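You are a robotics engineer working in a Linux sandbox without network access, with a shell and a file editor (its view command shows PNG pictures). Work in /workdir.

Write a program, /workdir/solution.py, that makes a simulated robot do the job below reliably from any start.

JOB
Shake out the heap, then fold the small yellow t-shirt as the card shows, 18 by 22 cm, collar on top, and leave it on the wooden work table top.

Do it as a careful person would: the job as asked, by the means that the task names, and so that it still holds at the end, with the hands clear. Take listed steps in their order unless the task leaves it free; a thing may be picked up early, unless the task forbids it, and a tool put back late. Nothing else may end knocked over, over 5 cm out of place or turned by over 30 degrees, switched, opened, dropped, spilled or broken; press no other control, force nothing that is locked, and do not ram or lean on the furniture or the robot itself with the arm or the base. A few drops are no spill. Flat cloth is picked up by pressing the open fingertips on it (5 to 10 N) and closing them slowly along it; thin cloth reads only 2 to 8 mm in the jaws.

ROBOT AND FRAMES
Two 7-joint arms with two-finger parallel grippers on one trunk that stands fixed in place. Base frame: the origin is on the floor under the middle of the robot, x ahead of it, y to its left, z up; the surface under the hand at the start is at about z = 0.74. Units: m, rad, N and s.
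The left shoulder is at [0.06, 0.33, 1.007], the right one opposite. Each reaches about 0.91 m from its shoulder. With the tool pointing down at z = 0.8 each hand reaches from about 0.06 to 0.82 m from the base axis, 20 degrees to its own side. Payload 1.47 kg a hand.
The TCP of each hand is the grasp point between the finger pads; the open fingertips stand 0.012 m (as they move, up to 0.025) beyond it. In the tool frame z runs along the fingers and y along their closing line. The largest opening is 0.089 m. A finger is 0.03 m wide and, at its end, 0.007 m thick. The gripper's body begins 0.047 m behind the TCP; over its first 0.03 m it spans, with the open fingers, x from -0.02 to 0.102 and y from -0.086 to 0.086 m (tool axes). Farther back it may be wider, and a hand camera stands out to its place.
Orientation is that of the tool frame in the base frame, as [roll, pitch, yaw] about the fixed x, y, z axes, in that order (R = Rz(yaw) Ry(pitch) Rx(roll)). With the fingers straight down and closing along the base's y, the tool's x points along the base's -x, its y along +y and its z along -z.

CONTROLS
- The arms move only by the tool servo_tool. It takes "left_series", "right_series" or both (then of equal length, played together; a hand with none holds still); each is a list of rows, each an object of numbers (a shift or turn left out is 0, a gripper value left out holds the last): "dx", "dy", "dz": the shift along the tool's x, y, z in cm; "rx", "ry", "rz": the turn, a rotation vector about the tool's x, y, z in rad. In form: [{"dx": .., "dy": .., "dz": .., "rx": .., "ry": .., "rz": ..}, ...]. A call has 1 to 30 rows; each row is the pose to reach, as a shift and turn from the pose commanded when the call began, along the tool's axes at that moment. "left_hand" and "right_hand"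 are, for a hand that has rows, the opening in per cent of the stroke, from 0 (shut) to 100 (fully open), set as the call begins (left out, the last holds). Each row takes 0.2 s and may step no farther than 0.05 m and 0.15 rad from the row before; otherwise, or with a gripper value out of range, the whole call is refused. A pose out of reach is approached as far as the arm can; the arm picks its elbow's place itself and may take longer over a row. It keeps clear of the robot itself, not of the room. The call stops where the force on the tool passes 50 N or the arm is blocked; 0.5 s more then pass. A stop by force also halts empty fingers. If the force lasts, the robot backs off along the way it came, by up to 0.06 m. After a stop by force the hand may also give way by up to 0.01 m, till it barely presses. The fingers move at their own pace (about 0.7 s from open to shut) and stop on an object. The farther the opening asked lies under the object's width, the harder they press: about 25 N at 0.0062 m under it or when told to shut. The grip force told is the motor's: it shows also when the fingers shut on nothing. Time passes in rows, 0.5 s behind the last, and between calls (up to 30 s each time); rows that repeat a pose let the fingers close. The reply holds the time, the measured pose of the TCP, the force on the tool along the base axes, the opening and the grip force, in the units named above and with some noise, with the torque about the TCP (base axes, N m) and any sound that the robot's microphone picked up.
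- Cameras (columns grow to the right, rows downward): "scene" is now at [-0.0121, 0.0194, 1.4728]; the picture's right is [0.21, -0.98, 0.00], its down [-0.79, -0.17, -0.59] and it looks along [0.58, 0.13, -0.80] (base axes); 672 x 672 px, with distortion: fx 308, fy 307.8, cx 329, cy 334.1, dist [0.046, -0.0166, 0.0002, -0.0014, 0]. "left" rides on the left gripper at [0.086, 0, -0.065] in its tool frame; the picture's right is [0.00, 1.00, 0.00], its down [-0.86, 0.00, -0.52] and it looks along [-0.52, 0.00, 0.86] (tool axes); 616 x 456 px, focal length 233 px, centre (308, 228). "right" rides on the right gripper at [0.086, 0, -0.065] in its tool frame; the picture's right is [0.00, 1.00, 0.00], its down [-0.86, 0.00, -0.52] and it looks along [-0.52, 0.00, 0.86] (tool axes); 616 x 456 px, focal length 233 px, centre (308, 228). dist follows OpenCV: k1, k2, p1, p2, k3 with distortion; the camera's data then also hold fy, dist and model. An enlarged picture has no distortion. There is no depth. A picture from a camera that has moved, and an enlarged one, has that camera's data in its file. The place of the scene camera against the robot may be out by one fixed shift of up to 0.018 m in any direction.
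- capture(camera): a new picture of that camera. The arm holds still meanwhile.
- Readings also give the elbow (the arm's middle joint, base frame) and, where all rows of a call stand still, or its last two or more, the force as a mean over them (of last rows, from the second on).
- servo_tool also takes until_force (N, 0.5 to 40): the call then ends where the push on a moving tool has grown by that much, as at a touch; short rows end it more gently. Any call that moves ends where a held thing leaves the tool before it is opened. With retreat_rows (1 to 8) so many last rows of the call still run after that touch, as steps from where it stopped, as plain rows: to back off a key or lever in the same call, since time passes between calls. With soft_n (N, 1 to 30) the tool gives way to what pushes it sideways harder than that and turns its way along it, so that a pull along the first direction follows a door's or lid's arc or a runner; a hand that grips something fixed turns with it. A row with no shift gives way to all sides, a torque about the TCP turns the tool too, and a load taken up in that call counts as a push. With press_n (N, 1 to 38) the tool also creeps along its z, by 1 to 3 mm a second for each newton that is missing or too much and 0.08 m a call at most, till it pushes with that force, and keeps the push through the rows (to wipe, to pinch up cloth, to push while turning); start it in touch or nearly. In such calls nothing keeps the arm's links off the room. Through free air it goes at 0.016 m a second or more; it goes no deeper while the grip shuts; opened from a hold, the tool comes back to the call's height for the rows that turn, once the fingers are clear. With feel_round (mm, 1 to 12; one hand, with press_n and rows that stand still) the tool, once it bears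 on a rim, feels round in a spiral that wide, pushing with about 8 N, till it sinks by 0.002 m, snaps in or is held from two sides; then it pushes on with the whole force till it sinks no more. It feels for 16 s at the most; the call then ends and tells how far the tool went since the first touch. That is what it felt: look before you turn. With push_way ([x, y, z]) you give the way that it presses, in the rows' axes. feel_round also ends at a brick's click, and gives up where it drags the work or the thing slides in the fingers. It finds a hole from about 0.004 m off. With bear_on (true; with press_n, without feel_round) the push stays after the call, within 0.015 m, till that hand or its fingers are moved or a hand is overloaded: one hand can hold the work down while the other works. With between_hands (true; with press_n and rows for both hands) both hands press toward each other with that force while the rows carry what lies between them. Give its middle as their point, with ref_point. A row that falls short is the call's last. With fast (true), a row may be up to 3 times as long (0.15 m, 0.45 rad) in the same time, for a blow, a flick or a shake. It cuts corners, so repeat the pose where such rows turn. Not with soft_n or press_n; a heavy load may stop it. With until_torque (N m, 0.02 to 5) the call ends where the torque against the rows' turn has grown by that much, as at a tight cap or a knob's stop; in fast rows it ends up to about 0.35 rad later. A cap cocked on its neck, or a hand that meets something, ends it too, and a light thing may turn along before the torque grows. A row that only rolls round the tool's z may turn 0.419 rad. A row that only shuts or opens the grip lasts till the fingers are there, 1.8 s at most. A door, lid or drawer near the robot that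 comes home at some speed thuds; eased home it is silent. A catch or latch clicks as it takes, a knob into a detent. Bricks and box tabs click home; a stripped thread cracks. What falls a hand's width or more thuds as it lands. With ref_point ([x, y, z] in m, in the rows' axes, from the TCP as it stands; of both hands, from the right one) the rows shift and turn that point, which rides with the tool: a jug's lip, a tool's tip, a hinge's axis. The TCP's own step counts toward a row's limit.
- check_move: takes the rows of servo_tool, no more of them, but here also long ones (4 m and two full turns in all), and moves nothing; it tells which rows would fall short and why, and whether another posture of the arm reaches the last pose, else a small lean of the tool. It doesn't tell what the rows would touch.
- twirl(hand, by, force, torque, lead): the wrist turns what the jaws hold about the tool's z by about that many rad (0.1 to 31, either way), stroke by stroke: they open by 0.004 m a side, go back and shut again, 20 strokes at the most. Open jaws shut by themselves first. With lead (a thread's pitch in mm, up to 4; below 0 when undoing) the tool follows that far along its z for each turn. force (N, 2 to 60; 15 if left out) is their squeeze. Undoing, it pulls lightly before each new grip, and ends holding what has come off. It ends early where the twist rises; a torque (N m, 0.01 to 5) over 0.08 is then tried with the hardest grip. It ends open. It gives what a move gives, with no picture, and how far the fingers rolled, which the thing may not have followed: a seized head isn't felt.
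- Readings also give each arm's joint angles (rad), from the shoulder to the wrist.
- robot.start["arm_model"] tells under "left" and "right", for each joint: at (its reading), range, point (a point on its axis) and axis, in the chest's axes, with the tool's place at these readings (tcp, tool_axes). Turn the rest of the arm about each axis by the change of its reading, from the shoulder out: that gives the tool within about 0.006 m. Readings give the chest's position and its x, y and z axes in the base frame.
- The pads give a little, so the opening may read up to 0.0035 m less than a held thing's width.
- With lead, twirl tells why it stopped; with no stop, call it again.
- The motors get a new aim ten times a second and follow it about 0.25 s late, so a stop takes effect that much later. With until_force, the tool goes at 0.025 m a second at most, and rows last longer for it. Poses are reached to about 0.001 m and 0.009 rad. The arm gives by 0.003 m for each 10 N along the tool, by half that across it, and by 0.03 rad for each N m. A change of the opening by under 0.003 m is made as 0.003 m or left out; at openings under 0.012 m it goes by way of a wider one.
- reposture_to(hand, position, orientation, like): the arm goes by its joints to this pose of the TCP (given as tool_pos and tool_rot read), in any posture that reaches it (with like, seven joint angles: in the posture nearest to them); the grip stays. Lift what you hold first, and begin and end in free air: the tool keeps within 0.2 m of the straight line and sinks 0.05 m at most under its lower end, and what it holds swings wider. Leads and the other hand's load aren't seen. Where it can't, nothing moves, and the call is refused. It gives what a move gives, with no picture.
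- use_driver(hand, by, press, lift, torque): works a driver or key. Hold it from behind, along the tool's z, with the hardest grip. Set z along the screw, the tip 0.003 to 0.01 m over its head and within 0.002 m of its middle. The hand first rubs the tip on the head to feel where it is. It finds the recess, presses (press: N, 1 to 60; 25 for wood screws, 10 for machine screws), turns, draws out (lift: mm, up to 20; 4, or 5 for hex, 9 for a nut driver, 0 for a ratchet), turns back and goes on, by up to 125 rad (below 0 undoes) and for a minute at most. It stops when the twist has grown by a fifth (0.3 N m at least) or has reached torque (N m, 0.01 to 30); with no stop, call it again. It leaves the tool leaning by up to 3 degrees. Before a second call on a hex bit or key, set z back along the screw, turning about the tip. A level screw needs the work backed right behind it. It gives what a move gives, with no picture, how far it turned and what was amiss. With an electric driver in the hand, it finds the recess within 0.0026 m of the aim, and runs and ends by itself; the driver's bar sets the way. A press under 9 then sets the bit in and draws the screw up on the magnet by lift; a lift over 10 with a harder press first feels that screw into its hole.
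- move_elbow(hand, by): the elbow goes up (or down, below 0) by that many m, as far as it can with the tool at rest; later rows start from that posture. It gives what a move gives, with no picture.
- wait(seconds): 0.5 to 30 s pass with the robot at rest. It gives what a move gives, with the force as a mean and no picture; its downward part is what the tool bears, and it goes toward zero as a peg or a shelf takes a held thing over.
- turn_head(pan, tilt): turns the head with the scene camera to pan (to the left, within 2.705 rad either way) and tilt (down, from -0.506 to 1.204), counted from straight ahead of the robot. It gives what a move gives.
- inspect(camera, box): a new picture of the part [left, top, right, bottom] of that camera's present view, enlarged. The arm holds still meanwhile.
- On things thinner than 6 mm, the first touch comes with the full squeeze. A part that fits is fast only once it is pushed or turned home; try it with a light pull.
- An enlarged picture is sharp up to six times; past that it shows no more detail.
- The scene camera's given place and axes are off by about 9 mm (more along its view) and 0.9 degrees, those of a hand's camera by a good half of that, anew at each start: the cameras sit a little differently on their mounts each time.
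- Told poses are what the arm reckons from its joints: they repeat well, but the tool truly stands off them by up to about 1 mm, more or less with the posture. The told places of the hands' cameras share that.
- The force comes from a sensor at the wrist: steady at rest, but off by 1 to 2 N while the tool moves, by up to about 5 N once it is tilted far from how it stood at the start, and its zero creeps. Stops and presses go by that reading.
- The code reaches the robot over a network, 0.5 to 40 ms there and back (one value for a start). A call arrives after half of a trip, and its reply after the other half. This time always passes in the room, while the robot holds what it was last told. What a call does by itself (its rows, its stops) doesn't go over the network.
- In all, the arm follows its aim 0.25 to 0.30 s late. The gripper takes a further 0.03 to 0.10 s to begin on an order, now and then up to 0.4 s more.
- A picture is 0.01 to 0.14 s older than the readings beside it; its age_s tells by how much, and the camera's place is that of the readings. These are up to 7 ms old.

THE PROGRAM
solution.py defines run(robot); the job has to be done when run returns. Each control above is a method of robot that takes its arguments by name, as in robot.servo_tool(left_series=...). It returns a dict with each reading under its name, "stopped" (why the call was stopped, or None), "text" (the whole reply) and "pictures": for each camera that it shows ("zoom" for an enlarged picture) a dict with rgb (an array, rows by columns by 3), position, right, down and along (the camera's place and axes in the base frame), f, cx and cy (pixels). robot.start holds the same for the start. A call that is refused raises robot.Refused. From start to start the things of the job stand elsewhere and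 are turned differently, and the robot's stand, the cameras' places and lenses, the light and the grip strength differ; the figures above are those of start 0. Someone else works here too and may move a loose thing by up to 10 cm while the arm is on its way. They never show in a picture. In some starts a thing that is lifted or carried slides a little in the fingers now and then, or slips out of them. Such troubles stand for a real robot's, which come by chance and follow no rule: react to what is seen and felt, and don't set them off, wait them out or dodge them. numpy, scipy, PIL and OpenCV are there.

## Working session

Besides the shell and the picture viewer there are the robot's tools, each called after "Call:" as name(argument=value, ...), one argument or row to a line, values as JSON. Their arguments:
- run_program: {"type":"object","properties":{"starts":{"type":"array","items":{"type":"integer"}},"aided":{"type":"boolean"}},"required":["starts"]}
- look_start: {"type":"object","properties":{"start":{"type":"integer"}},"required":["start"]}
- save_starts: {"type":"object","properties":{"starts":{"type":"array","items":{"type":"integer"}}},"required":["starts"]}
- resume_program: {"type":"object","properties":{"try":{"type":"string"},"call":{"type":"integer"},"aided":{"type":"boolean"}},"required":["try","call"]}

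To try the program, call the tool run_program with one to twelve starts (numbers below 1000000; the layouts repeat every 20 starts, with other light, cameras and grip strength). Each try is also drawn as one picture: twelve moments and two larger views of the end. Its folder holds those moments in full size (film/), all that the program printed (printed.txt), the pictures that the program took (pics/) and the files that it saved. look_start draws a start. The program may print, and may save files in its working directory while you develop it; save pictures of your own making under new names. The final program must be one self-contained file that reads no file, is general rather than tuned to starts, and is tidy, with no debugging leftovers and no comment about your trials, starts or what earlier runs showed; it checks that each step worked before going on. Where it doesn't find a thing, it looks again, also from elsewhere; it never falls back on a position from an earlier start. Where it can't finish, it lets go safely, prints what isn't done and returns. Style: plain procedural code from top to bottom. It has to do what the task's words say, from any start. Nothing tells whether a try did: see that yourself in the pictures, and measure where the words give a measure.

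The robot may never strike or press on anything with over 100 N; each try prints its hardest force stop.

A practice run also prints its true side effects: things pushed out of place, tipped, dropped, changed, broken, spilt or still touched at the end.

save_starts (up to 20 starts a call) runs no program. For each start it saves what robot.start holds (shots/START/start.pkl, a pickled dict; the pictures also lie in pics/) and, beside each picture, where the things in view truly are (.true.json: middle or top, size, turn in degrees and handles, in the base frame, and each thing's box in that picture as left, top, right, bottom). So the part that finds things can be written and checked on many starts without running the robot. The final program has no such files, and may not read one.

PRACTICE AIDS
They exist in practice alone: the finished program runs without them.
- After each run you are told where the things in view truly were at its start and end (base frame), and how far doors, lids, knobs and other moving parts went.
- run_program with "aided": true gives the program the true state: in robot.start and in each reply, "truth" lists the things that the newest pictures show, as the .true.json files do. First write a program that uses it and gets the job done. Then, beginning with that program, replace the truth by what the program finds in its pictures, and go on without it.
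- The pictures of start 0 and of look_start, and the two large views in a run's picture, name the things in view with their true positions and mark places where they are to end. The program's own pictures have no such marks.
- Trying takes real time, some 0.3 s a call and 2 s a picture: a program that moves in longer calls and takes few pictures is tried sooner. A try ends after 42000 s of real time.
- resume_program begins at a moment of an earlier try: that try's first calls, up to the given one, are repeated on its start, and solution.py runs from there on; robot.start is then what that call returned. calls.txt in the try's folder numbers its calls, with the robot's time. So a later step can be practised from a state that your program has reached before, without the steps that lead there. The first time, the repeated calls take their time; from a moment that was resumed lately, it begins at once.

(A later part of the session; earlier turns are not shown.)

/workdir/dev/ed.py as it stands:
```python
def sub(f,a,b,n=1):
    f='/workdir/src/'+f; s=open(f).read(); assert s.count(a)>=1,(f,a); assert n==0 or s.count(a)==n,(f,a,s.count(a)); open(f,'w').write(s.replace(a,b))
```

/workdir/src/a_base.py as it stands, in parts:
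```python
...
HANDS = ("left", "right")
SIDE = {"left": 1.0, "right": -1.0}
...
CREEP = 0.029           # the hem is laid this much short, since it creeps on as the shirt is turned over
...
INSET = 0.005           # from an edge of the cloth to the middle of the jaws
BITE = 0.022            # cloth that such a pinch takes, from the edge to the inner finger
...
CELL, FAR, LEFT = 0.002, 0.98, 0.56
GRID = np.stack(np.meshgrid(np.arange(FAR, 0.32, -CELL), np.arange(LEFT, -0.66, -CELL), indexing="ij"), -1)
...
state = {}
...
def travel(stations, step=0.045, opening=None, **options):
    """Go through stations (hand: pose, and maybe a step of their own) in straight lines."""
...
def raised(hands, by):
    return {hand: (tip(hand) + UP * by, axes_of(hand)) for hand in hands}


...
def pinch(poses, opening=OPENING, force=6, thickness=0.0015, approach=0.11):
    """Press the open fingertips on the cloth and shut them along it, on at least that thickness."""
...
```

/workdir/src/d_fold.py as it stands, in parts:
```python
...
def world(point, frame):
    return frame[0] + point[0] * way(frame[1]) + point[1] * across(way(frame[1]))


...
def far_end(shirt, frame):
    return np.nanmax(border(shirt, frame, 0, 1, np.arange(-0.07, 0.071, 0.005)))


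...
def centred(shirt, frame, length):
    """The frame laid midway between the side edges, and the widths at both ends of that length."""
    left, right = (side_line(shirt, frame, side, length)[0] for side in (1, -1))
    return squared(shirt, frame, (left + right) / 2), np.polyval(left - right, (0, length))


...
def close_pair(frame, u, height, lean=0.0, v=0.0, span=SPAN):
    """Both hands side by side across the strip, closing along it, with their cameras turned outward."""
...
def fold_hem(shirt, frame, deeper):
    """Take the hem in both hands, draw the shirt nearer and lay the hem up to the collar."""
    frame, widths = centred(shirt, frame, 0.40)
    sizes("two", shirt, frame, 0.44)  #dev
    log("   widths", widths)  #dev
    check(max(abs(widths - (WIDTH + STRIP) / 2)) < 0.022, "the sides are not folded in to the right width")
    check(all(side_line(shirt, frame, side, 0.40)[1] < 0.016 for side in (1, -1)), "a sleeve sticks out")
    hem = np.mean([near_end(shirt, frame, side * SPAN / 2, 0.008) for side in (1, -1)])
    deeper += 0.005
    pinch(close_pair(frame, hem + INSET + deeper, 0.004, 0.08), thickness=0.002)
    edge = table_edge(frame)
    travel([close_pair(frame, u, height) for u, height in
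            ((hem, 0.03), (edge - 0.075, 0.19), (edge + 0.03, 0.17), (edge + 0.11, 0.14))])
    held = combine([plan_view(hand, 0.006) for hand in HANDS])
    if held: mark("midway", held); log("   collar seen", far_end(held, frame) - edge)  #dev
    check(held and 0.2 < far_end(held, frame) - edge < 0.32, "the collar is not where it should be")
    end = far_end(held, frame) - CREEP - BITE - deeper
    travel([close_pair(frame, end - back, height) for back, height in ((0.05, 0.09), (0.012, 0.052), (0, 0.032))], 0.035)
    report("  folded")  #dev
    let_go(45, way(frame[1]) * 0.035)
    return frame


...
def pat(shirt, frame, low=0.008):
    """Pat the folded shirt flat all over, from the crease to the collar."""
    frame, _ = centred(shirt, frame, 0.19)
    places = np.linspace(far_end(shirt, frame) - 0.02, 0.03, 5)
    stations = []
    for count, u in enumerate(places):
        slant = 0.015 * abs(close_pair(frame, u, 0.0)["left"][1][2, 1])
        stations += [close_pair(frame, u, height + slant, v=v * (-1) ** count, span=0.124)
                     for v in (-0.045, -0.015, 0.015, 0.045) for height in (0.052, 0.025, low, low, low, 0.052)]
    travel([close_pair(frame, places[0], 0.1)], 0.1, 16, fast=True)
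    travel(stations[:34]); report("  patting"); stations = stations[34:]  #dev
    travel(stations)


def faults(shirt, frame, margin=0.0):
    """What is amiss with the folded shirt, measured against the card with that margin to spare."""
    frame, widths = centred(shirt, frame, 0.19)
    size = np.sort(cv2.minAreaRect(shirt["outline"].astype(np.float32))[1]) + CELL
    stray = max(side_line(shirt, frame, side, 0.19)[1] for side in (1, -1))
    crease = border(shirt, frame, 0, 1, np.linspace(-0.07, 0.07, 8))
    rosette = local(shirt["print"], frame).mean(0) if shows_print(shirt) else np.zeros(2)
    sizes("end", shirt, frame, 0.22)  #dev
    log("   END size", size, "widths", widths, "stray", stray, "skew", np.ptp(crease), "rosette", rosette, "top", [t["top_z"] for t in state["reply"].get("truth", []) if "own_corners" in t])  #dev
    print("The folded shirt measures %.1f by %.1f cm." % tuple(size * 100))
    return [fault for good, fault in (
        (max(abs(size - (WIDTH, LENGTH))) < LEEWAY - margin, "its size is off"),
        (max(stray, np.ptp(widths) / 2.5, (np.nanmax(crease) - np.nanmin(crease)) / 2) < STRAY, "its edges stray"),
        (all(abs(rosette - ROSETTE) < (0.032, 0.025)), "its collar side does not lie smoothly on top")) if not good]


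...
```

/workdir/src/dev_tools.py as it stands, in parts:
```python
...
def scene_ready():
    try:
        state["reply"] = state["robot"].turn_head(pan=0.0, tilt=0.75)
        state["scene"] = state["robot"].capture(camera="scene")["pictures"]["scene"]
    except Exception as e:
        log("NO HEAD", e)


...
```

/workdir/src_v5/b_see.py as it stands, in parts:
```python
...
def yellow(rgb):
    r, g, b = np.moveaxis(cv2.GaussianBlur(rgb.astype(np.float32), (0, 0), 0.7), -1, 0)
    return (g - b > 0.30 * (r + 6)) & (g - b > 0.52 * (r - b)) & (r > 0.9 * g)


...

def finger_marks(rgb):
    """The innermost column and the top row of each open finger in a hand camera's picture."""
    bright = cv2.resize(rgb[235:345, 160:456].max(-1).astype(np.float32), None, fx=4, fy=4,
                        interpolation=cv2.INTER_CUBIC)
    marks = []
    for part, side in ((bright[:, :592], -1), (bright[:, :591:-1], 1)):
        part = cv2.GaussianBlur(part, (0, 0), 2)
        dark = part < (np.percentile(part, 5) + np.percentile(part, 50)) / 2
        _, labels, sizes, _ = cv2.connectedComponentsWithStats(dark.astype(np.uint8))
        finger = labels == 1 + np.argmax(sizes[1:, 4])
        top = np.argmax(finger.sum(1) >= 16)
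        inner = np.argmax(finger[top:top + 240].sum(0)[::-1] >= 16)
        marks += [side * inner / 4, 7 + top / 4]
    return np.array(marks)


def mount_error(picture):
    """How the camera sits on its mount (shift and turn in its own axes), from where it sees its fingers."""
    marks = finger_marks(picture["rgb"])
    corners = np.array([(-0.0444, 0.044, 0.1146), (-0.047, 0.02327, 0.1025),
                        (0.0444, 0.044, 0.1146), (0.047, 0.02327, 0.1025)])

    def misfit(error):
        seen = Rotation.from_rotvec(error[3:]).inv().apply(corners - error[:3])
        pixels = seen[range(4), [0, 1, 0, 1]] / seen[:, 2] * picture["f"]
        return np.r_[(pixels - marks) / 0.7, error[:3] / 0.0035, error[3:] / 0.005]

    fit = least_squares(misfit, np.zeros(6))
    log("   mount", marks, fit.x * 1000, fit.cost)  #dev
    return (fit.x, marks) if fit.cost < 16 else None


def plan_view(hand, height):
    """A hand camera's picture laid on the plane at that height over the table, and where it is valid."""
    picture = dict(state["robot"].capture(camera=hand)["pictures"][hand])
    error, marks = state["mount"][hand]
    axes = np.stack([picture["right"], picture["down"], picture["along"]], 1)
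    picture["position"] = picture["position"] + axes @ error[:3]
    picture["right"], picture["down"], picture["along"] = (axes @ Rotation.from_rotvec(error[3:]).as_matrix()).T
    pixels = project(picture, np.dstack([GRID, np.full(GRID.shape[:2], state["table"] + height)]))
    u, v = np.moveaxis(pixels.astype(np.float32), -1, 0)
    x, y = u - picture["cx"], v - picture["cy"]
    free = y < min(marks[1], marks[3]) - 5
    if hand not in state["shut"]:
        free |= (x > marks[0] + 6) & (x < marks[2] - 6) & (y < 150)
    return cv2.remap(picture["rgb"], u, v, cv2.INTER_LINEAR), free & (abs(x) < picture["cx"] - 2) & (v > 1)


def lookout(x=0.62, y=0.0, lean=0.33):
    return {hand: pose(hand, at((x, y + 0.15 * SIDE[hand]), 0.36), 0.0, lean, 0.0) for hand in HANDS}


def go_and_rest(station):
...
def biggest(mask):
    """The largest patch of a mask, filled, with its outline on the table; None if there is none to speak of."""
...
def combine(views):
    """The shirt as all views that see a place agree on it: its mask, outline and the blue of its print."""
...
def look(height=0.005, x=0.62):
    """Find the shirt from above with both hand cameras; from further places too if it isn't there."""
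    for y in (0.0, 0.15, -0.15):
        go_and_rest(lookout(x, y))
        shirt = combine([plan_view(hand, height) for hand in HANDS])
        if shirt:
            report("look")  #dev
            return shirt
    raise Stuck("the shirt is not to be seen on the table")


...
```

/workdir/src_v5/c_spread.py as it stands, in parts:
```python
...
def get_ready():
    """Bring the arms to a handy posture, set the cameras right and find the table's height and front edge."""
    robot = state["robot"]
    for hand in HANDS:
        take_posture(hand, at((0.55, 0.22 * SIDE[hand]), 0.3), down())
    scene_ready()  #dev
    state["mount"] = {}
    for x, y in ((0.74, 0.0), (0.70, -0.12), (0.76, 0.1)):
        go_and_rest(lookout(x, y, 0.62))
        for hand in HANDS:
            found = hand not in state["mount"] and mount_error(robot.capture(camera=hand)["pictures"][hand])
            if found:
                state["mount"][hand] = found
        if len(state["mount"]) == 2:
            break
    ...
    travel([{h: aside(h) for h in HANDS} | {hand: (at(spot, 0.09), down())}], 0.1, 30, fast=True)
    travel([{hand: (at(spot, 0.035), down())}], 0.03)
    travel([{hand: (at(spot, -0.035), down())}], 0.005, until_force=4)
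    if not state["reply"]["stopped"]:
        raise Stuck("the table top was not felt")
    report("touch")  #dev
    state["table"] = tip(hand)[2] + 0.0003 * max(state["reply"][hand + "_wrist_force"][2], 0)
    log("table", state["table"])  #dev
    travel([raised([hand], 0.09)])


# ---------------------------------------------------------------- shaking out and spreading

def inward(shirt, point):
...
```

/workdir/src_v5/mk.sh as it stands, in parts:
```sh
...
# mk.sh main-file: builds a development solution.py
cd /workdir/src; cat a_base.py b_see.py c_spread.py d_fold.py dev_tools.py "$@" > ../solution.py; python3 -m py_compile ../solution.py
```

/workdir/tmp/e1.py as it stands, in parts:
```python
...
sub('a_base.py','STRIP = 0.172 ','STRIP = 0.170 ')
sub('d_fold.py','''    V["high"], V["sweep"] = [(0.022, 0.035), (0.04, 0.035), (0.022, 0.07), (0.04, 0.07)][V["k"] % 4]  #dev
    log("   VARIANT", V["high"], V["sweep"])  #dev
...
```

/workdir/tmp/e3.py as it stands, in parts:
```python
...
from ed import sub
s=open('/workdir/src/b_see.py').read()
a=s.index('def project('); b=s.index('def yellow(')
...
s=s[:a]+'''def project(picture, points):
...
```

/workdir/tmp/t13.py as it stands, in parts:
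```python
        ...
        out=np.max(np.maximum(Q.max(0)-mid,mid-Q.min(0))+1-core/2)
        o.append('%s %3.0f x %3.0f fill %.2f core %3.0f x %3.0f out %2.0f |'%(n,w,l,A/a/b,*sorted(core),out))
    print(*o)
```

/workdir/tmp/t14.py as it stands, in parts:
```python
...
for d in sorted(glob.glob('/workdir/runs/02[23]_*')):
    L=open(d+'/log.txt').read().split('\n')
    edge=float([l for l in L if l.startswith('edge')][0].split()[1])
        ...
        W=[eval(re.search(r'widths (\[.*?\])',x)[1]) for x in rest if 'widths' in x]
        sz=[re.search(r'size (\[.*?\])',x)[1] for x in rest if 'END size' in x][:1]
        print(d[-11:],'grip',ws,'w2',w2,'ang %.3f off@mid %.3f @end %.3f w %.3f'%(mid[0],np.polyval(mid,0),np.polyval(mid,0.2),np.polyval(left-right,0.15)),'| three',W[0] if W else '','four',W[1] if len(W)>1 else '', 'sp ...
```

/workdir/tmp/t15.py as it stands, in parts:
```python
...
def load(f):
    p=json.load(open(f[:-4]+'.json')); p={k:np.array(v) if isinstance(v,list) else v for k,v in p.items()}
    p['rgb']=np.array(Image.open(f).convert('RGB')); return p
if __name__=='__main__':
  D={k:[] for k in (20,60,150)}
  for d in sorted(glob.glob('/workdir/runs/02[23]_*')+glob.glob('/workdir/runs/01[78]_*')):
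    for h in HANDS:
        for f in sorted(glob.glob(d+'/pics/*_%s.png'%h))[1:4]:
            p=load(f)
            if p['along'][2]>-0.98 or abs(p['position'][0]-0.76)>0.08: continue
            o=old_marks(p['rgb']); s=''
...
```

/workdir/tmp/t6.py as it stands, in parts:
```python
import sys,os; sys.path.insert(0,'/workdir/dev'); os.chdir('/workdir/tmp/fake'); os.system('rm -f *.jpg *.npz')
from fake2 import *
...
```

```bash
cd /workdir; cat > tmp/t16.py <<'EOF'
import sys; src=open('/workdir/tmp/t15.py').read().split("if __name__")[0]; exec(src)
new_marks=finger_marks
state.update(table=0.74,shut=set())
class R:
    def capture(s,camera): return {'pictures':{camera:s.p[camera]}}
state['robot']=R()
def marks_fit(m,p):
    global finger_marks
    finger_marks=lambda rgb:m
    return mount_error(p)
def log(*a):
    global LAST; LAST=a
def shift_tex(views):
    ims=[]; ok=views[0][1]&views[1][1]&(GRID[...,0]>0.42)&(GRID[...,0]<0.9)&(abs(GRID[...,1])<0.35)
    for rgb,v in views: ok&=cv2.dilate(yellow(rgb).astype(np.uint8),np.ones((21,21)))==0
    ok=cv2.erode(ok.astype(np.uint8),np.ones((15,15)))
    w=cv2.GaussianBlur(ok.astype(np.float32),(0,0),3)
    for rgb,v in views:
        a=np.log(rgb[...,0]+8.0).astype(np.float32); a=cv2.GaussianBlur(a,(0,0),1)-cv2.GaussianBlur(a,(0,0),4); ims.append(a*w)
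    c=cv2.matchTemplate(ims[0],ims[1][12:-12,12:-12],cv2.TM_CCORR_NORMED)
    c=cv2.resize(c,None,fx=4,fy=4,interpolation=cv2.INTER_CUBIC); i,j=np.unravel_index(c.argmax(),c.shape)
    return -((np.array([i,j])+0.5)/4-0.5-12)*2,c.max()
def shift_shirt(views):
    ok=views[0][1]&views[1][1]
    ms=[biggest(yellow(rgb))[0] for rgb,v in views]
    best=min((np.count_nonzero((np.roll(ms[1],(i,j),(0,1))^ms[0])&ok&np.roll(ok,(i,j),(0,1))),i,j) for i in range(-8,9) for j in range(-8,9))
    return -np.array(best[1:])*2.0
if __name__=='__main__':
  S={}
  for d in sorted(glob.glob('/workdir/runs/02[23]_*')):
    L=open(d+'/log.txt').read().split('\n')
    P={h:[load(f) for f in sorted(glob.glob(d+'/pics/*_%s.png'%h))[1:]] for h in HANDS}
    cal={h:[p for p in P[h][:3] if p['along'][2]<-0.98 and abs(p['position'][0]-0.76)<0.08] for h in HANDS}
    looks={h:[p for p in P[h] if abs(p['position'][0]-0.68)<0.035 and abs(abs(p['position'][1])-0.15)<0.01 and abs(p['along'][2]+0.975)<0.02] for h in HANDS}
    k=[l.startswith('## flat') for l in L if l.startswith('look') or l.startswith('## flat')].index(True)-1
    o=d[-7:]
    for name,fn in (('old',old_marks),('new',new_marks)):
        state['mount']={}; cs=[]
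        for h in HANDS:
            for p in cal[h]:
                K=150; r=marks_fit(fn(p['rgb']),p)
                if r: state['mount'][h]=r; cs.append(round(LAST[-1],1)); break
            else: state['mount'][h]=(np.zeros(6),np.array([-90,50,90,50]))
        state['robot'].p={h:looks[h][0] for h in HANDS}; t,c=shift_tex([plan_view(h,0) for h in HANDS])
        state['robot'].p={h:looks[h][k] for h in HANDS}; s=shift_shirt([plan_view(h,0.003) for h in HANDS])
        o+=' | %s cost %s tex %s %.2f shirt %s'%(name,cs,np.round(t,1),c,s); S.setdefault(name,[]).append(np.r_[t,s])
    print(o)
  for n in S: print(n,np.mean(S[n],0),np.std(S[n],0))
EOF
python3 tmp/t16.py
```

```text
start44 | old cost [np.float64(2.3), np.float64(0.2)] tex [0.8 0.8] 0.96 shirt [ 0. -2.] | new cost [np.float64(1.0), np.float64(1.0)] tex [ 0.8 -0.8] 0.95 shirt [ 0. -4.]
start45 | old cost [np.float64(4.5), np.float64(7.3)] tex [ 8.2 -1.2] 0.80 shirt [10. -2.] | new cost [np.float64(5.2), np.float64(4.5)] tex [ 9.2 -1.8] 0.84 shirt [10. -2.]
start46 | old cost [np.float64(1.6), np.float64(13.4)] tex [ -8.8 -10.2] 0.41 shirt [-14. -16.] | new cost [np.float64(0.9), np.float64(8.5)] tex [-3.2 -0.8] 0.92 shirt [-4.  0.]
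start47 | old cost [np.float64(1.7), np.float64(5.4)] tex [1.2 2.8] 0.93 shirt [2. 2.] | new cost [np.float64(1.3), np.float64(6.5)] tex [1.2 2.8] 0.86 shirt [2. 2.]
start48 | old cost [np.float64(2.6), np.float64(9.5)] tex [-1.2 -3.8] 0.80 shirt [ -4. -10.] | new cost [np.float64(2.1), np.float64(3.1)] tex [ 1.8 -3.2] 0.81 shirt [ 2. -4.]
start49 | old cost [np.float64(12.3), np.float64(0.9)] tex [ 3.2 -0.8] 0.74 shirt [ 4. -2.] | new cost [np.float64(4.9), np.float64(0.8)] tex [ 1.2 -2.8] 0.91 shirt [ 2. -4.]
start50 | old cost [np.float64(0.5), np.float64(3.4)] tex [-2.2  2.8] 0.86 shirt [-4.  2.] | new cost [np.float64(1.3), np.float64(3.8)] tex [-2.2  1.2] 0.91 shirt [-4.  0.]
start51 | old cost [np.float64(3.6), np.float64(3.8)] tex [1.2 4.8] 0.89 shirt [0. 2.] | new cost [np.float64(4.3), np.float64(3.6)] tex [0.8 3.8] 0.91 shirt [0. 2.]
start52 | old cost [np.float64(2.4), np.float64(0.3)] tex [1.2 5.2] 0.90 shirt [2. 8.] | new cost [np.float64(3.1), np.float64(0.2)] tex [1.2 5.2] 0.87 shirt [2. 8.]
start53 | old cost [np.float64(2.8), np.float64(3.1)] tex [ 8.8 -3.2] 0.82 shirt [10. -4.] | new cost [np.float64(3.1), np.float64(4.2)] tex [ 9.2 -3.8] 0.87 shirt [10. -4.]
start54 | old cost [np.float64(7.0), np.float64(4.7)] tex [-6.2  4.8] 0.70 shirt [-10.   2.] | new cost [np.float64(5.3), np.float64(9.7)] tex [-4.8  6.2] 0.71 shirt [-8.  6.]
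start55 | old cost [np.float64(1.2), np.float64(4.4)] tex [-1.8  4.8] 0.83 shirt [-4.  4.] | new cost [np.float64(0.6), np.float64(7.7)] tex [-1.2  4.8] 0.82 shirt [-2.  4.]
start56 | old cost [np.float64(0.5), np.float64(0.7)] tex [0.8 2.8] 0.83 shirt [0. 0.] | new cost [np.float64(1.7), np.float64(0.8)] tex [0.2 1.8] 0.89 shirt [0. 0.]
start57 | old cost [np.float64(2.0), np.float64(3.0)] tex [-0.8  1.8] 0.91 shirt [-2.  0.] | new cost [np.float64(1.4), np.float64(4.0)] tex [-0.8  2.8] 0.90 shirt [-2.  2.]
start58 | old cost [np.float64(1.2), np.float64(2.9)] tex [-1.8  6.8] 0.89 shirt [-2.  6.] | new cost [np.float64(0.9), np.float64(3.0)] tex [-2.8  4.8] 0.86 shirt [-4.  4.]
start59 | old cost [np.float64(1.6), np.float64(3.1)] tex [ 2.8 -0.2] 0.85 shirt [2. 0.] | new cost [np.float64(1.2), np.float64(2.5)] tex [3.2 0.8] 0.88 shirt [2. 2.]
start60 | old cost [np.float64(1.4), np.float64(2.1)] tex [1.2 0.8] 0.93 shirt [ 2. -2.] | new cost [np.float64(1.9), np.float64(1.2)] tex [ 1.2 -0.8] 0.92 shirt [ 2. -2.]
start61 | old cost [np.float64(3.6), np.float64(0.9)] tex [-5.2  0.8] 0.86 shirt [-6. -2.] | new cost [np.float64(3.5), np.float64(0.7)] tex [-6.2  0.2] 0.85 shirt [-8. -2.]
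start62 | old cost [np.float64(9.0), np.float64(4.3)] tex [ 1.8 -1.2] 0.88 shirt [ 2. -2.] | new cost [np.float64(9.9), np.float64(3.7)] tex [ 2.2 -0.8] 0.89 shirt [ 2. -2.]
start63 | old cost [np.float64(2.1), np.float64(0.5)] tex [2.2 1.2] 0.90 shirt [ 0. -4.] | new cost [np.float64(2.5), np.float64(0.4)] tex [2.8 2.2] 0.92 shirt [ 2. -2.]
start64 | old cost [np.float64(2.1), np.float64(1.0)] tex [-1.2 -0.8] 0.74 shirt [-2. -2.] | new cost [np.float64(2.8), np.float64(1.1)] tex [-1.2 -1.2] 0.82 shirt [ 0. -2.]
start65 | old cost [np.float64(2.1), np.float64(2.1)] tex [0.2 4.2] 0.86 shirt [0. 0.] | new cost [np.float64(3.3), np.float64(1.9)] tex [0.2 3.2] 0.90 shirt [0. 0.]
start66 | old cost [np.float64(3.6), np.float64(7.8)] tex [-13.2   4.8] 0.73 shirt [-14.   2.] | new cost [np.float64(2.5), np.float64(4.7)] tex [-12.2   0.8] 0.82 shirt [-12.  -2.]
start67 | old cost [np.float64(6.9), np.float64(1.2)] tex [1.2 0.2] 0.90 shirt [ 0. -2.] | new cost [np.float64(5.3), np.float64(0.8)] tex [1.2 0.2] 0.92 shirt [0. 0.]
old [-0.3125      1.14583333 -1.16666667 -0.91666667] [4.61499481 3.61126469 5.74214439 4.72508083]
new [ 0.08333333  1.04166667 -0.33333333  0.        ] [4.30519712 2.70384243 4.8189441  3.16227766]
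```

```bash
cd /workdir; cp -r src src_v6; cat > tmp/e2.py <<'EOF'
import sys; sys.path.insert(0,'/workdir/dev')
from ed import sub
s=open('/workdir/src/b_see.py').read()
a=s.index('def finger_marks'); b=s.index('def mount_error')
s=s[:a]+'''def finger_marks(rgb):
    """The innermost column and the top row of each open finger, grey against the wood, in a hand camera's picture."""
    crop = cv2.resize(rgb[235:360, 160:456].astype(np.float32), None, fx=4, fy=4, interpolation=cv2.INTER_CUBIC)
    r, _, b = np.moveaxis(cv2.GaussianBlur(crop, (0, 0), 2), -1, 0)
    warmth = (r - b) / (r + 150)
    marks = []
    for part, side in ((warmth[:, :592], -1), (warmth[:, :591:-1], 1)):
        grey = part < (np.percentile(part, 6) + np.percentile(part, 55)) / 2
        _, labels, sizes, _ = cv2.connectedComponentsWithStats(grey.astype(np.uint8))
        finger = labels == 1 + np.argmax(sizes[1:, 4])
        top = np.argmax(finger.sum(1) >= 16)
        inner = np.argmax(finger[top:top + 240].sum(0)[::-1] >= 16)
        marks += [side * inner / 4, 7 + top / 4]
    return np.array(marks)


'''+s[b:]
open('/workdir/src/b_see.py','w').write(s)
sub('b_see.py','(-0.0444, 0.044, 0.1146)','(-0.045, 0.044, 0.1146)')
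sub('b_see.py','(0.0444, 0.044, 0.1146)','(0.045, 0.044, 0.1146)')
sub('b_see.py','def plan_view(hand, height):','def plan_view(hand, height, shift=0.0):')
sub('b_see.py','np.dstack([GRID, np.full','np.dstack([GRID + shift, np.full')
sub('b_see.py','''def lookout(''','''def disagreement(views):
    """How far the table's grain in the left plan view lies from that in the right one, if it shows in both."""
    bare = np.all([valid & ~yellow(rgb) for rgb, valid in views], 0)
    bare &= np.all(abs(GRID - (state["edge"] + 0.25, 0)) < (0.25, 0.37), -1)
    weight = cv2.GaussianBlur(cv2.erode(bare.astype(np.float32), np.ones((29, 29))), (0, 0), 3)
    reds = [np.log(rgb[..., 0].astype(np.float32) + 8) for rgb, _ in views]
    left, right = ((cv2.GaussianBlur(red, (0, 0), 1) - cv2.GaussianBlur(red, (0, 0), 4)) * weight for red in reds)
    match = cv2.matchTemplate(left, right[10:-10, 10:-10], cv2.TM_CCORR_NORMED)
    _, best, _, place = cv2.minMaxLoc(cv2.resize(match, None, fx=4, fy=4, interpolation=cv2.INTER_CUBIC))
    log("   grain", best, (41.5 - np.array(place[::-1])) / 4 * CELL * 1000)  #dev
    return (41.5 - np.array(place[::-1])) / 4 * CELL * (best > 0.6)


def lookout(''')
sub('b_see.py','combine([plan_view(hand, height) for hand in HANDS])','combine([plan_view(hand, height, state["apart"] * SIDE[hand] / 2) for hand in HANDS])')
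sub('c_spread.py','''    travel([raised([hand], 0.09)])

''','''    travel([raised([hand], 0.09)])
    go_and_rest(lookout())
    state["apart"] = disagreement([plan_view(hand, 0.0) for hand in HANDS])

''')
sub('c_spread.py','state["mount"] = {}','state.update(mount={}, apart=0.0)')
sub('d_fold.py','''    deeper += 0.005
    pinch(close_pair(frame, hem + INSET + deeper, 0.004, 0.08), thickness=0.002)''','''    deeper += 0.007
    pinch(close_pair(frame, hem + INSET + deeper, 0.004, 0.08), thickness=0.0018)''')
sub('d_fold.py','''    end = far_end(held, frame) - CREEP - BITE - deeper
''','''    frame, _ = centred(held, (world((far_end(held, frame) - 0.22, 0), frame), frame[1]), 0.18)
    log("   midway frame", *frame)  #dev
    end = far_end(held, frame) - CREEP - BITE - deeper
''')
sub('d_fold.py','(0.052, 0.025, low, low, low, 0.052)','(0.064, 0.025, low, low, low, 0.025, 0.064)')
EOF
python3 tmp/e2.py; cat > tmp/t17.py <<'EOF'
import sys; src=open('/workdir/tmp/t16.py').read().split("if __name__")[0]; exec(src)
exec(open('/workdir/src/b_see.py').read())
from matplotlib.path import Path
EOF
cat > tmp/t17.py <<'EOF'
import sys; src=open('/workdir/tmp/t16.py').read().split("if __name__")[0]; exec(src)
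exec(open('/workdir/src/b_see.py').read())
state.update(table=0.741,edge=0.404)
E=[]
for d in sorted(glob.glob('/workdir/runs/02[23]_*')):
    L=open(d+'/log.txt').read().split('\n')
    P={h:[load(f) for f in sorted(glob.glob(d+'/pics/*_%s.png'%h))[1:]] for h in HANDS}
    cal={h:[p for p in P[h][:3] if p['along'][2]<-0.98 and abs(p['position'][0]-0.76)<0.08] for h in HANDS}
    allv={h:[p for p in P[h] if p['position'][2]>1.15 and p['along'][2]>-0.99] for h in HANDS}
    looks=allv
    idx=[i for i,l in enumerate(L) if l.startswith('look')]
    state['mount']={}; cs=[]
    for h in HANDS:
        r=mount_error(cal[h][0]); cs.append(round(float(LAST[-1]),1)); state['mount'][h]=r
    state['robot'].p={h:looks[h][1] for h in HANDS}; t1=disagreement([plan_view(h,0) for h in HANDS])
    state['robot'].p={h:looks[h][0] for h in HANDS}; t=disagreement([plan_view(h,0) for h in HANDS]); c=LAST[1]
    k=[l.startswith('## flat') for l in L if l.startswith('look') or l.startswith('## flat')].index(True)-1
    state['robot'].p={h:looks[h][k] for h in HANDS}; vs=[plan_view(h,0.003,t*SIDE[h]/2) for h in HANDS]; s=shift_shirt(vs)
    flat=combine([plan_view(h,0.005,t*SIDE[h]/2) for h in HANDS])
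    def dists(shirt,k):
        T=[x for x in L[idx[k]:idx[k]+4] if x.startswith('     T')][0]
        pts=eval(T[T.index('{'):]).get('corners') if '{' in T else None
        if not pts: return ''
        return np.round([-cv2.pointPolygonTest((shirt['outline']*1000).astype(np.float32),(p[0]*1000,p[1]*1000),True)-1 for p in pts]).astype(int)
    state['robot'].p={h:looks[h][-1] for h in HANDS}; end=combine([plan_view(h,0.012,t*SIDE[h]/2) for h in HANDS])
    size=np.sort(cv2.minAreaRect(end["outline"].astype(np.float32))[1])+CELL
    was=[re.search(r'size (\[.*?\])',x)[1] for x in L if 'END size' in x][-1:]
    print(d[-7:],len(idx),len(looks['left']),cs,np.round(t*1000,1),np.round(t1*1000,1),round(c,2),'left',s,'flat out',dists(flat,k),'end out',dists(end,len(idx)-1),np.round(size,3),was,'fill %.2f'%(end['area']/size.prod()))
EOF
python3 tmp/t17.py
```

```text
Traceback (most recent call last):
  File "/workdir/tmp/t17.py", line 1, in <module>
    import sys; src=open('/workdir/tmp/t16.py').read().split("if __name__")[0]; exec(src)
                                                                                ~~~~^^^^^
  File "<string>", line 1
    import sys; src=open('/workdir/tmp/t15.py').read().split("
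                                                             ^
SyntaxError: unterminated string literal (detected at line 1)
```

```bash
cd /workdir; sed -i '1s/.*/import sys; exec(open("\/workdir\/tmp\/t16.py").read().split("\\nif __name__")[0])/' tmp/t17.py; python3 tmp/t17.py
```

```text
start44 13 13 [0.9, 0.7] [ 0.8 -0.8] [ 1.2 -0.8] 0.94 left [ 0. -2.] flat out  end out  [0.181 0.221] [] fill 0.93
start45 18 18 [4.1, 6.0] [ 8.8 -2.8] [ 8.8 -2.8] 0.85 left [2. 0.] flat out  end out  [0.181 0.223] [] fill 0.93
start46 12 12 [1.2, 7.2] [-3.3 -0.8] [-2.8 -0.8] 0.93 left [0. 0.] flat out  end out  [0.202 0.217] [] fill 0.90
start47 13 13 [1.5, 5.3] [1.2 1.8] [1.2 1.8] 0.85 left [0. 0.] flat out  end out  [0.195 0.213] [] fill 0.91
start48 14 14 [3.0, 3.6] [ 1.8 -3.3] [ 1.2 -3.3] 0.8 left [ 0. -2.] flat out  end out  [0.186 0.213] [] fill 0.93
start49 12 12 [6.2, 1.2] [ 1.2 -3.3] [ 1.8 -2.8] 0.91 left [0. 0.] flat out  end out  [0.192 0.219] [] fill 0.92
start50 16 16 [1.0, 4.2] [-2.3  1.2] [-1.2  2.3] 0.9 left [-2. -2.] flat out  end out  [0.185 0.221] [] fill 0.95
start51 11 11 [4.3, 4.7] [0.8 3.3] [1.2 3.3] 0.9 left [ 0. -2.] flat out  end out  [0.182 0.222] [] fill 0.91
start52 14 14 [3.3, 0.3] [1.2 5.2] [1.8 6.2] 0.87 left [0. 2.] flat out  end out  [0.194 0.217] [] fill 0.87
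start53 13 13 [2.7, 3.3] [ 8.8 -4.8] [ 8.8 -4.2] 0.87 left [0. 0.] flat out  end out  [0.186 0.218] [] fill 0.92
start54 14 14 [6.9, 8.4] [-4.2  6.8] [-4.8  7.2] 0.72 left [-4.  0.] flat out  end out  [0.187 0.218] [] fill 0.90
start55 13 13 [1.1, 6.4] [-1.2  4.8] [-1.2  4.2] 0.82 left [-2.  0.] flat out  end out  [0.194 0.223] [] fill 0.87
start56 17 17 [1.6, 0.8] [0.2 1.8] [0.8 2.3] 0.89 left [ 0. -2.] flat out [-3  0  0  2] end out [0 0 8 4] [0.187 0.22 ] ['[0.188, 0.22]'] fill 0.92
start57 27 27 [1.9, 3.3] [-0.8  2.3] [-0.8  1.8] 0.89 left [0. 0.] flat out [ 3  2 -2 -2] end out [1 5 3 0] [0.188 0.216] ['[0.185, 0.218]'] fill 0.94
start58 26 26 [0.8, 2.3] [-2.3  4.8] [-2.8  4.8] 0.85 left [0. 0.] flat out [-4 -2  0  2] end out [ 1 -1  3  3] [0.21  0.224] ['[0.202, 0.224]'] fill 0.86
start59 25 25 [1.6, 3.2] [3.3 0.8] [3.3 0.2] 0.87 left [0. 0.] flat out [ 1  2  1 -2] end out [2 2 7 0] [0.177 0.216] ['[0.177, 0.215]'] fill 0.93
start60 23 23 [1.5, 1.3] [ 1.2 -0.8] [ 1.8 -0.8] 0.91 left [ 0. -2.] flat out [-3 -1  2 -2] end out [-3 -1  3 -1] [0.189 0.219] ['[0.189, 0.218]'] fill 0.94
start61 24 24 [4.3, 0.9] [-5.8  0.8] [-5.2 -0.2] 0.85 left [-2. -4.] flat out [0 0 0 0] end out [-5  0  4  0] [0.18  0.215] ['[0.181, 0.213]'] fill 0.89
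start62 26 26 [8.6, 4.7] [ 1.8 -1.8] [ 2.8 -0.8] 0.88 left [0. 0.] flat out [-2  2  3 -4] end out [0 6 6 0] [0.184 0.221] ['[0.185, 0.22]'] fill 0.93
start63 27 27 [1.7, 0.6] [2.8 1.8] [2.8 1.2] 0.92 left [-2. -6.] flat out [2 1 0 0] end out [1 0 4 3] [0.196 0.22 ] ['[0.194, 0.218]'] fill 0.90
start64 22 22 [2.3, 1.2] [-1.2 -1.2] [-1.2 -1.2] 0.82 left [ 0. -2.] flat out [-7  0  7 -5] end out [-4  2  9  0] [0.187 0.222] ['[0.188, 0.222]'] fill 0.92
start65 18 18 [2.6, 2.7] [0.2 3.3] [0.2 2.8] 0.9 left [ 0. -4.] flat out [ 0  0  2 -4] end out [-2  1  5  3] [0.185 0.225] ['[0.181, 0.225]'] fill 0.93
start66 30 30 [3.4, 3.9] [-11.8   1.2] [-11.2  -0.8] 0.84 left [ 0. -2.] flat out [-2  0  0 -3] end out [-1  0  4  4] [0.177 0.22 ] ['[0.177, 0.207]'] fill 0.93
start67 27 27 [7.0, 0.8] [ 1.2 -0.2] [1.2 0.2] 0.92 left [-2.  0.] flat out [ 0  2 -2  2] end out [0 3 6 0] [0.179 0.216] ['[0.179, 0.217]'] fill 0.93
```

```bash
cd /workdir; python3 - <<'EOF'
import glob,numpy as np,re,cv2
for d in sorted(glob.glob('runs/023_*')):
    L=open(d+'/log.txt').read().split('\n')
    T=[x for x in L if x.startswith('     T')][-1]; P=np.array(eval(T[T.index('{'):])['corners'])
    print(d[-7:],P.tolist(),np.round(np.linalg.norm((P-np.roll(P,1,0))[:,:2],axis=1),3),np.round(sorted(cv2.minAreaRect(P[:,:2].astype(np.float32))[1]),3))
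EOF
for s in 56 57 58 59 60 61 62 63 64 65 66 67; do grep -B3 "END size" runs/023_start$s/log.txt | grep "near" | tail -3 | head -1 | sed "s/^/$s/"; done;  for s in 44 45 46 47 48 49 50 51 52 53 54 55; do grep -A4 "## five" runs/022_start$s/log.txt | grep "near" | sed "s/^/$s/"; done
```

```text
start56 [[0.708, 0.094, 0.744], [0.506, 0.071, 0.75], [0.531, -0.104, 0.745], [0.731, -0.075, 0.747]] [0.171 0.203 0.177 0.202] [0.177 0.203]
start57 [[0.722, 0.061, 0.75], [0.513, 0.05, 0.742], [0.514, -0.108, 0.745], [0.725, -0.108, 0.753]] [0.169 0.209 0.158 0.211] [0.169 0.211]
start58 [[0.715, 0.1, 0.754], [0.528, 0.116, 0.748], [0.523, -0.096, 0.748], [0.717, -0.071, 0.75]] [0.171 0.188 0.212 0.196] [0.193 0.212]
start59 [[0.718, 0.078, 0.751], [0.521, 0.056, 0.747], [0.52, -0.1, 0.742], [0.733, -0.08, 0.758]] [0.159 0.198 0.156 0.214] [0.159 0.214]
start60 [[0.716, 0.08, 0.751], [0.523, 0.059, 0.748], [0.534, -0.114, 0.751], [0.735, -0.095, 0.757]] [0.176 0.194 0.173 0.202] [0.176 0.202]
start61 [[0.508, 0.081, 0.752], [0.504, -0.065, 0.753], [0.699, -0.095, 0.749], [0.713, 0.05, 0.761]] [0.207 0.146 0.197 0.146] [0.145 0.215]
start62 [[0.715, 0.068, 0.751], [0.509, 0.066, 0.742], [0.508, -0.104, 0.745], [0.715, -0.1, 0.748]] [0.168 0.206 0.17  0.207] [0.17  0.209]
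start63 [[0.715, 0.078, 0.751], [0.513, 0.077, 0.748], [0.516, -0.099, 0.748], [0.731, -0.085, 0.75]] [0.164 0.202 0.176 0.215] [0.176 0.215]
start64 [[0.725, 0.093, 0.756], [0.517, 0.074, 0.743], [0.525, -0.073, 0.746], [0.733, -0.069, 0.749]] [0.162 0.209 0.147 0.208] [0.162 0.209]
start65 [[0.731, 0.07, 0.752], [0.532, 0.065, 0.742], [0.539, -0.111, 0.747], [0.734, -0.101, 0.747]] [0.171 0.199 0.176 0.195] [0.176 0.199]
start66 [[0.705, 0.078, 0.754], [0.508, 0.059, 0.746], [0.52, -0.111, 0.749], [0.725, -0.09, 0.747]] [0.169 0.198 0.17  0.206] [0.17  0.206]
start67 [[0.73, 0.106, 0.751], [0.536, 0.103, 0.742], [0.538, -0.065, 0.746], [0.735, -0.062, 0.745]] [0.168 0.194 0.168 0.197] [0.168 0.197]
56   near [0.003, 0.005, 0.003, -0.0, 0.002, -0.0, -0.0, -0.003, 0.0]
57   near [0.001, -0.001, -0.0, 0.003, 0.001, -0.0, 0.0, -0.001, 0.016]
58   near [0.007, 0.001, -0.004, 0.0, -0.001, -0.0, -0.002, -0.003, 0.007]
59   near [0.009, -0.004, -0.002, -0.001, -0.0, 0.003, 0.004, 0.004, 0.009]
60   near [0.004, -0.001, -0.001, -0.002, -0.0, 0.002, -0.003, -0.001, 0.004]
61   near [0.014, 0.011, 0.006, 0.003, -0.003, -0.002, -0.005, -0.004, 0.008]
62   near [0.002, -0.0, -0.002, -0.0, 0.0, 0.002, -0.002, 0.002, 0.005]
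63   near [0.017, -0.004, -0.003, -0.001, 0.0, 0.005, 0.005, 0.006, 0.009]
64   near [0.012, -0.006, -0.003, -0.002, 0.001, 0.002, 0.001, 0.0, 0.005]
65   near [0.005, -0.004, -0.0, 0.001, 0.002, 0.002, -0.005, -0.002, 0.004]
66   near [-0.0, 0.001, -0.0, -0.001, 0.0, -0.001, -0.002, -0.001, 0.006]
67   near [0.004, -0.005, -0.009, 0.001, 0.005, 0.006, -0.002, 0.0, 0.004]
44   near [0.002, -0.001, -0.009, 0.003, 0.002, 0.001, -0.005, -0.002, -0.001]
45   near [0.017, 0.0, -0.002, -0.002, -0.001, -0.001, -0.001, 0.001, 0.005]
46   near [0.004, -0.004, -0.004, 0.002, 0.006, 0.003, -0.003, -0.004, 0.006]
47   near [0.005, 0.0, 0.01, 0.007, 0.009, -0.002, -0.007, -0.005, 0.004]
48   near [0.0, -0.001, 0.001, 0.012, 0.01, 0.009, -0.003, -0.002, 0.005]
49   near [0.001, -0.0, -0.001, -0.001, -0.0, 0.003, 0.006, 0.007, 0.01]
50   near [0.002, 0.001, -0.001, -0.002, -0.002, -0.0, 0.002, 0.0, 0.005]
51   near [0.01, 0.002, -0.004, 0.004, 0.011, 0.001, -0.007, -0.012, -0.0]
52   near [0.003, -0.001, 0.001, 0.001, 0.003, -0.001, 0.001, -0.001, 0.003]
53   near [0.002, 0.001, -0.007, 0.0, 0.001, 0.001, -0.002, -0.005, 0.001]
54   near [0.009, -0.0, -0.0, 0.0, 0.003, 0.001, -0.013, -0.01, 0.0]
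55   near [0.002, -0.004, 0.001, 0.001, 0.002, 0.0, -0.009, -0.005, 0.002]
```

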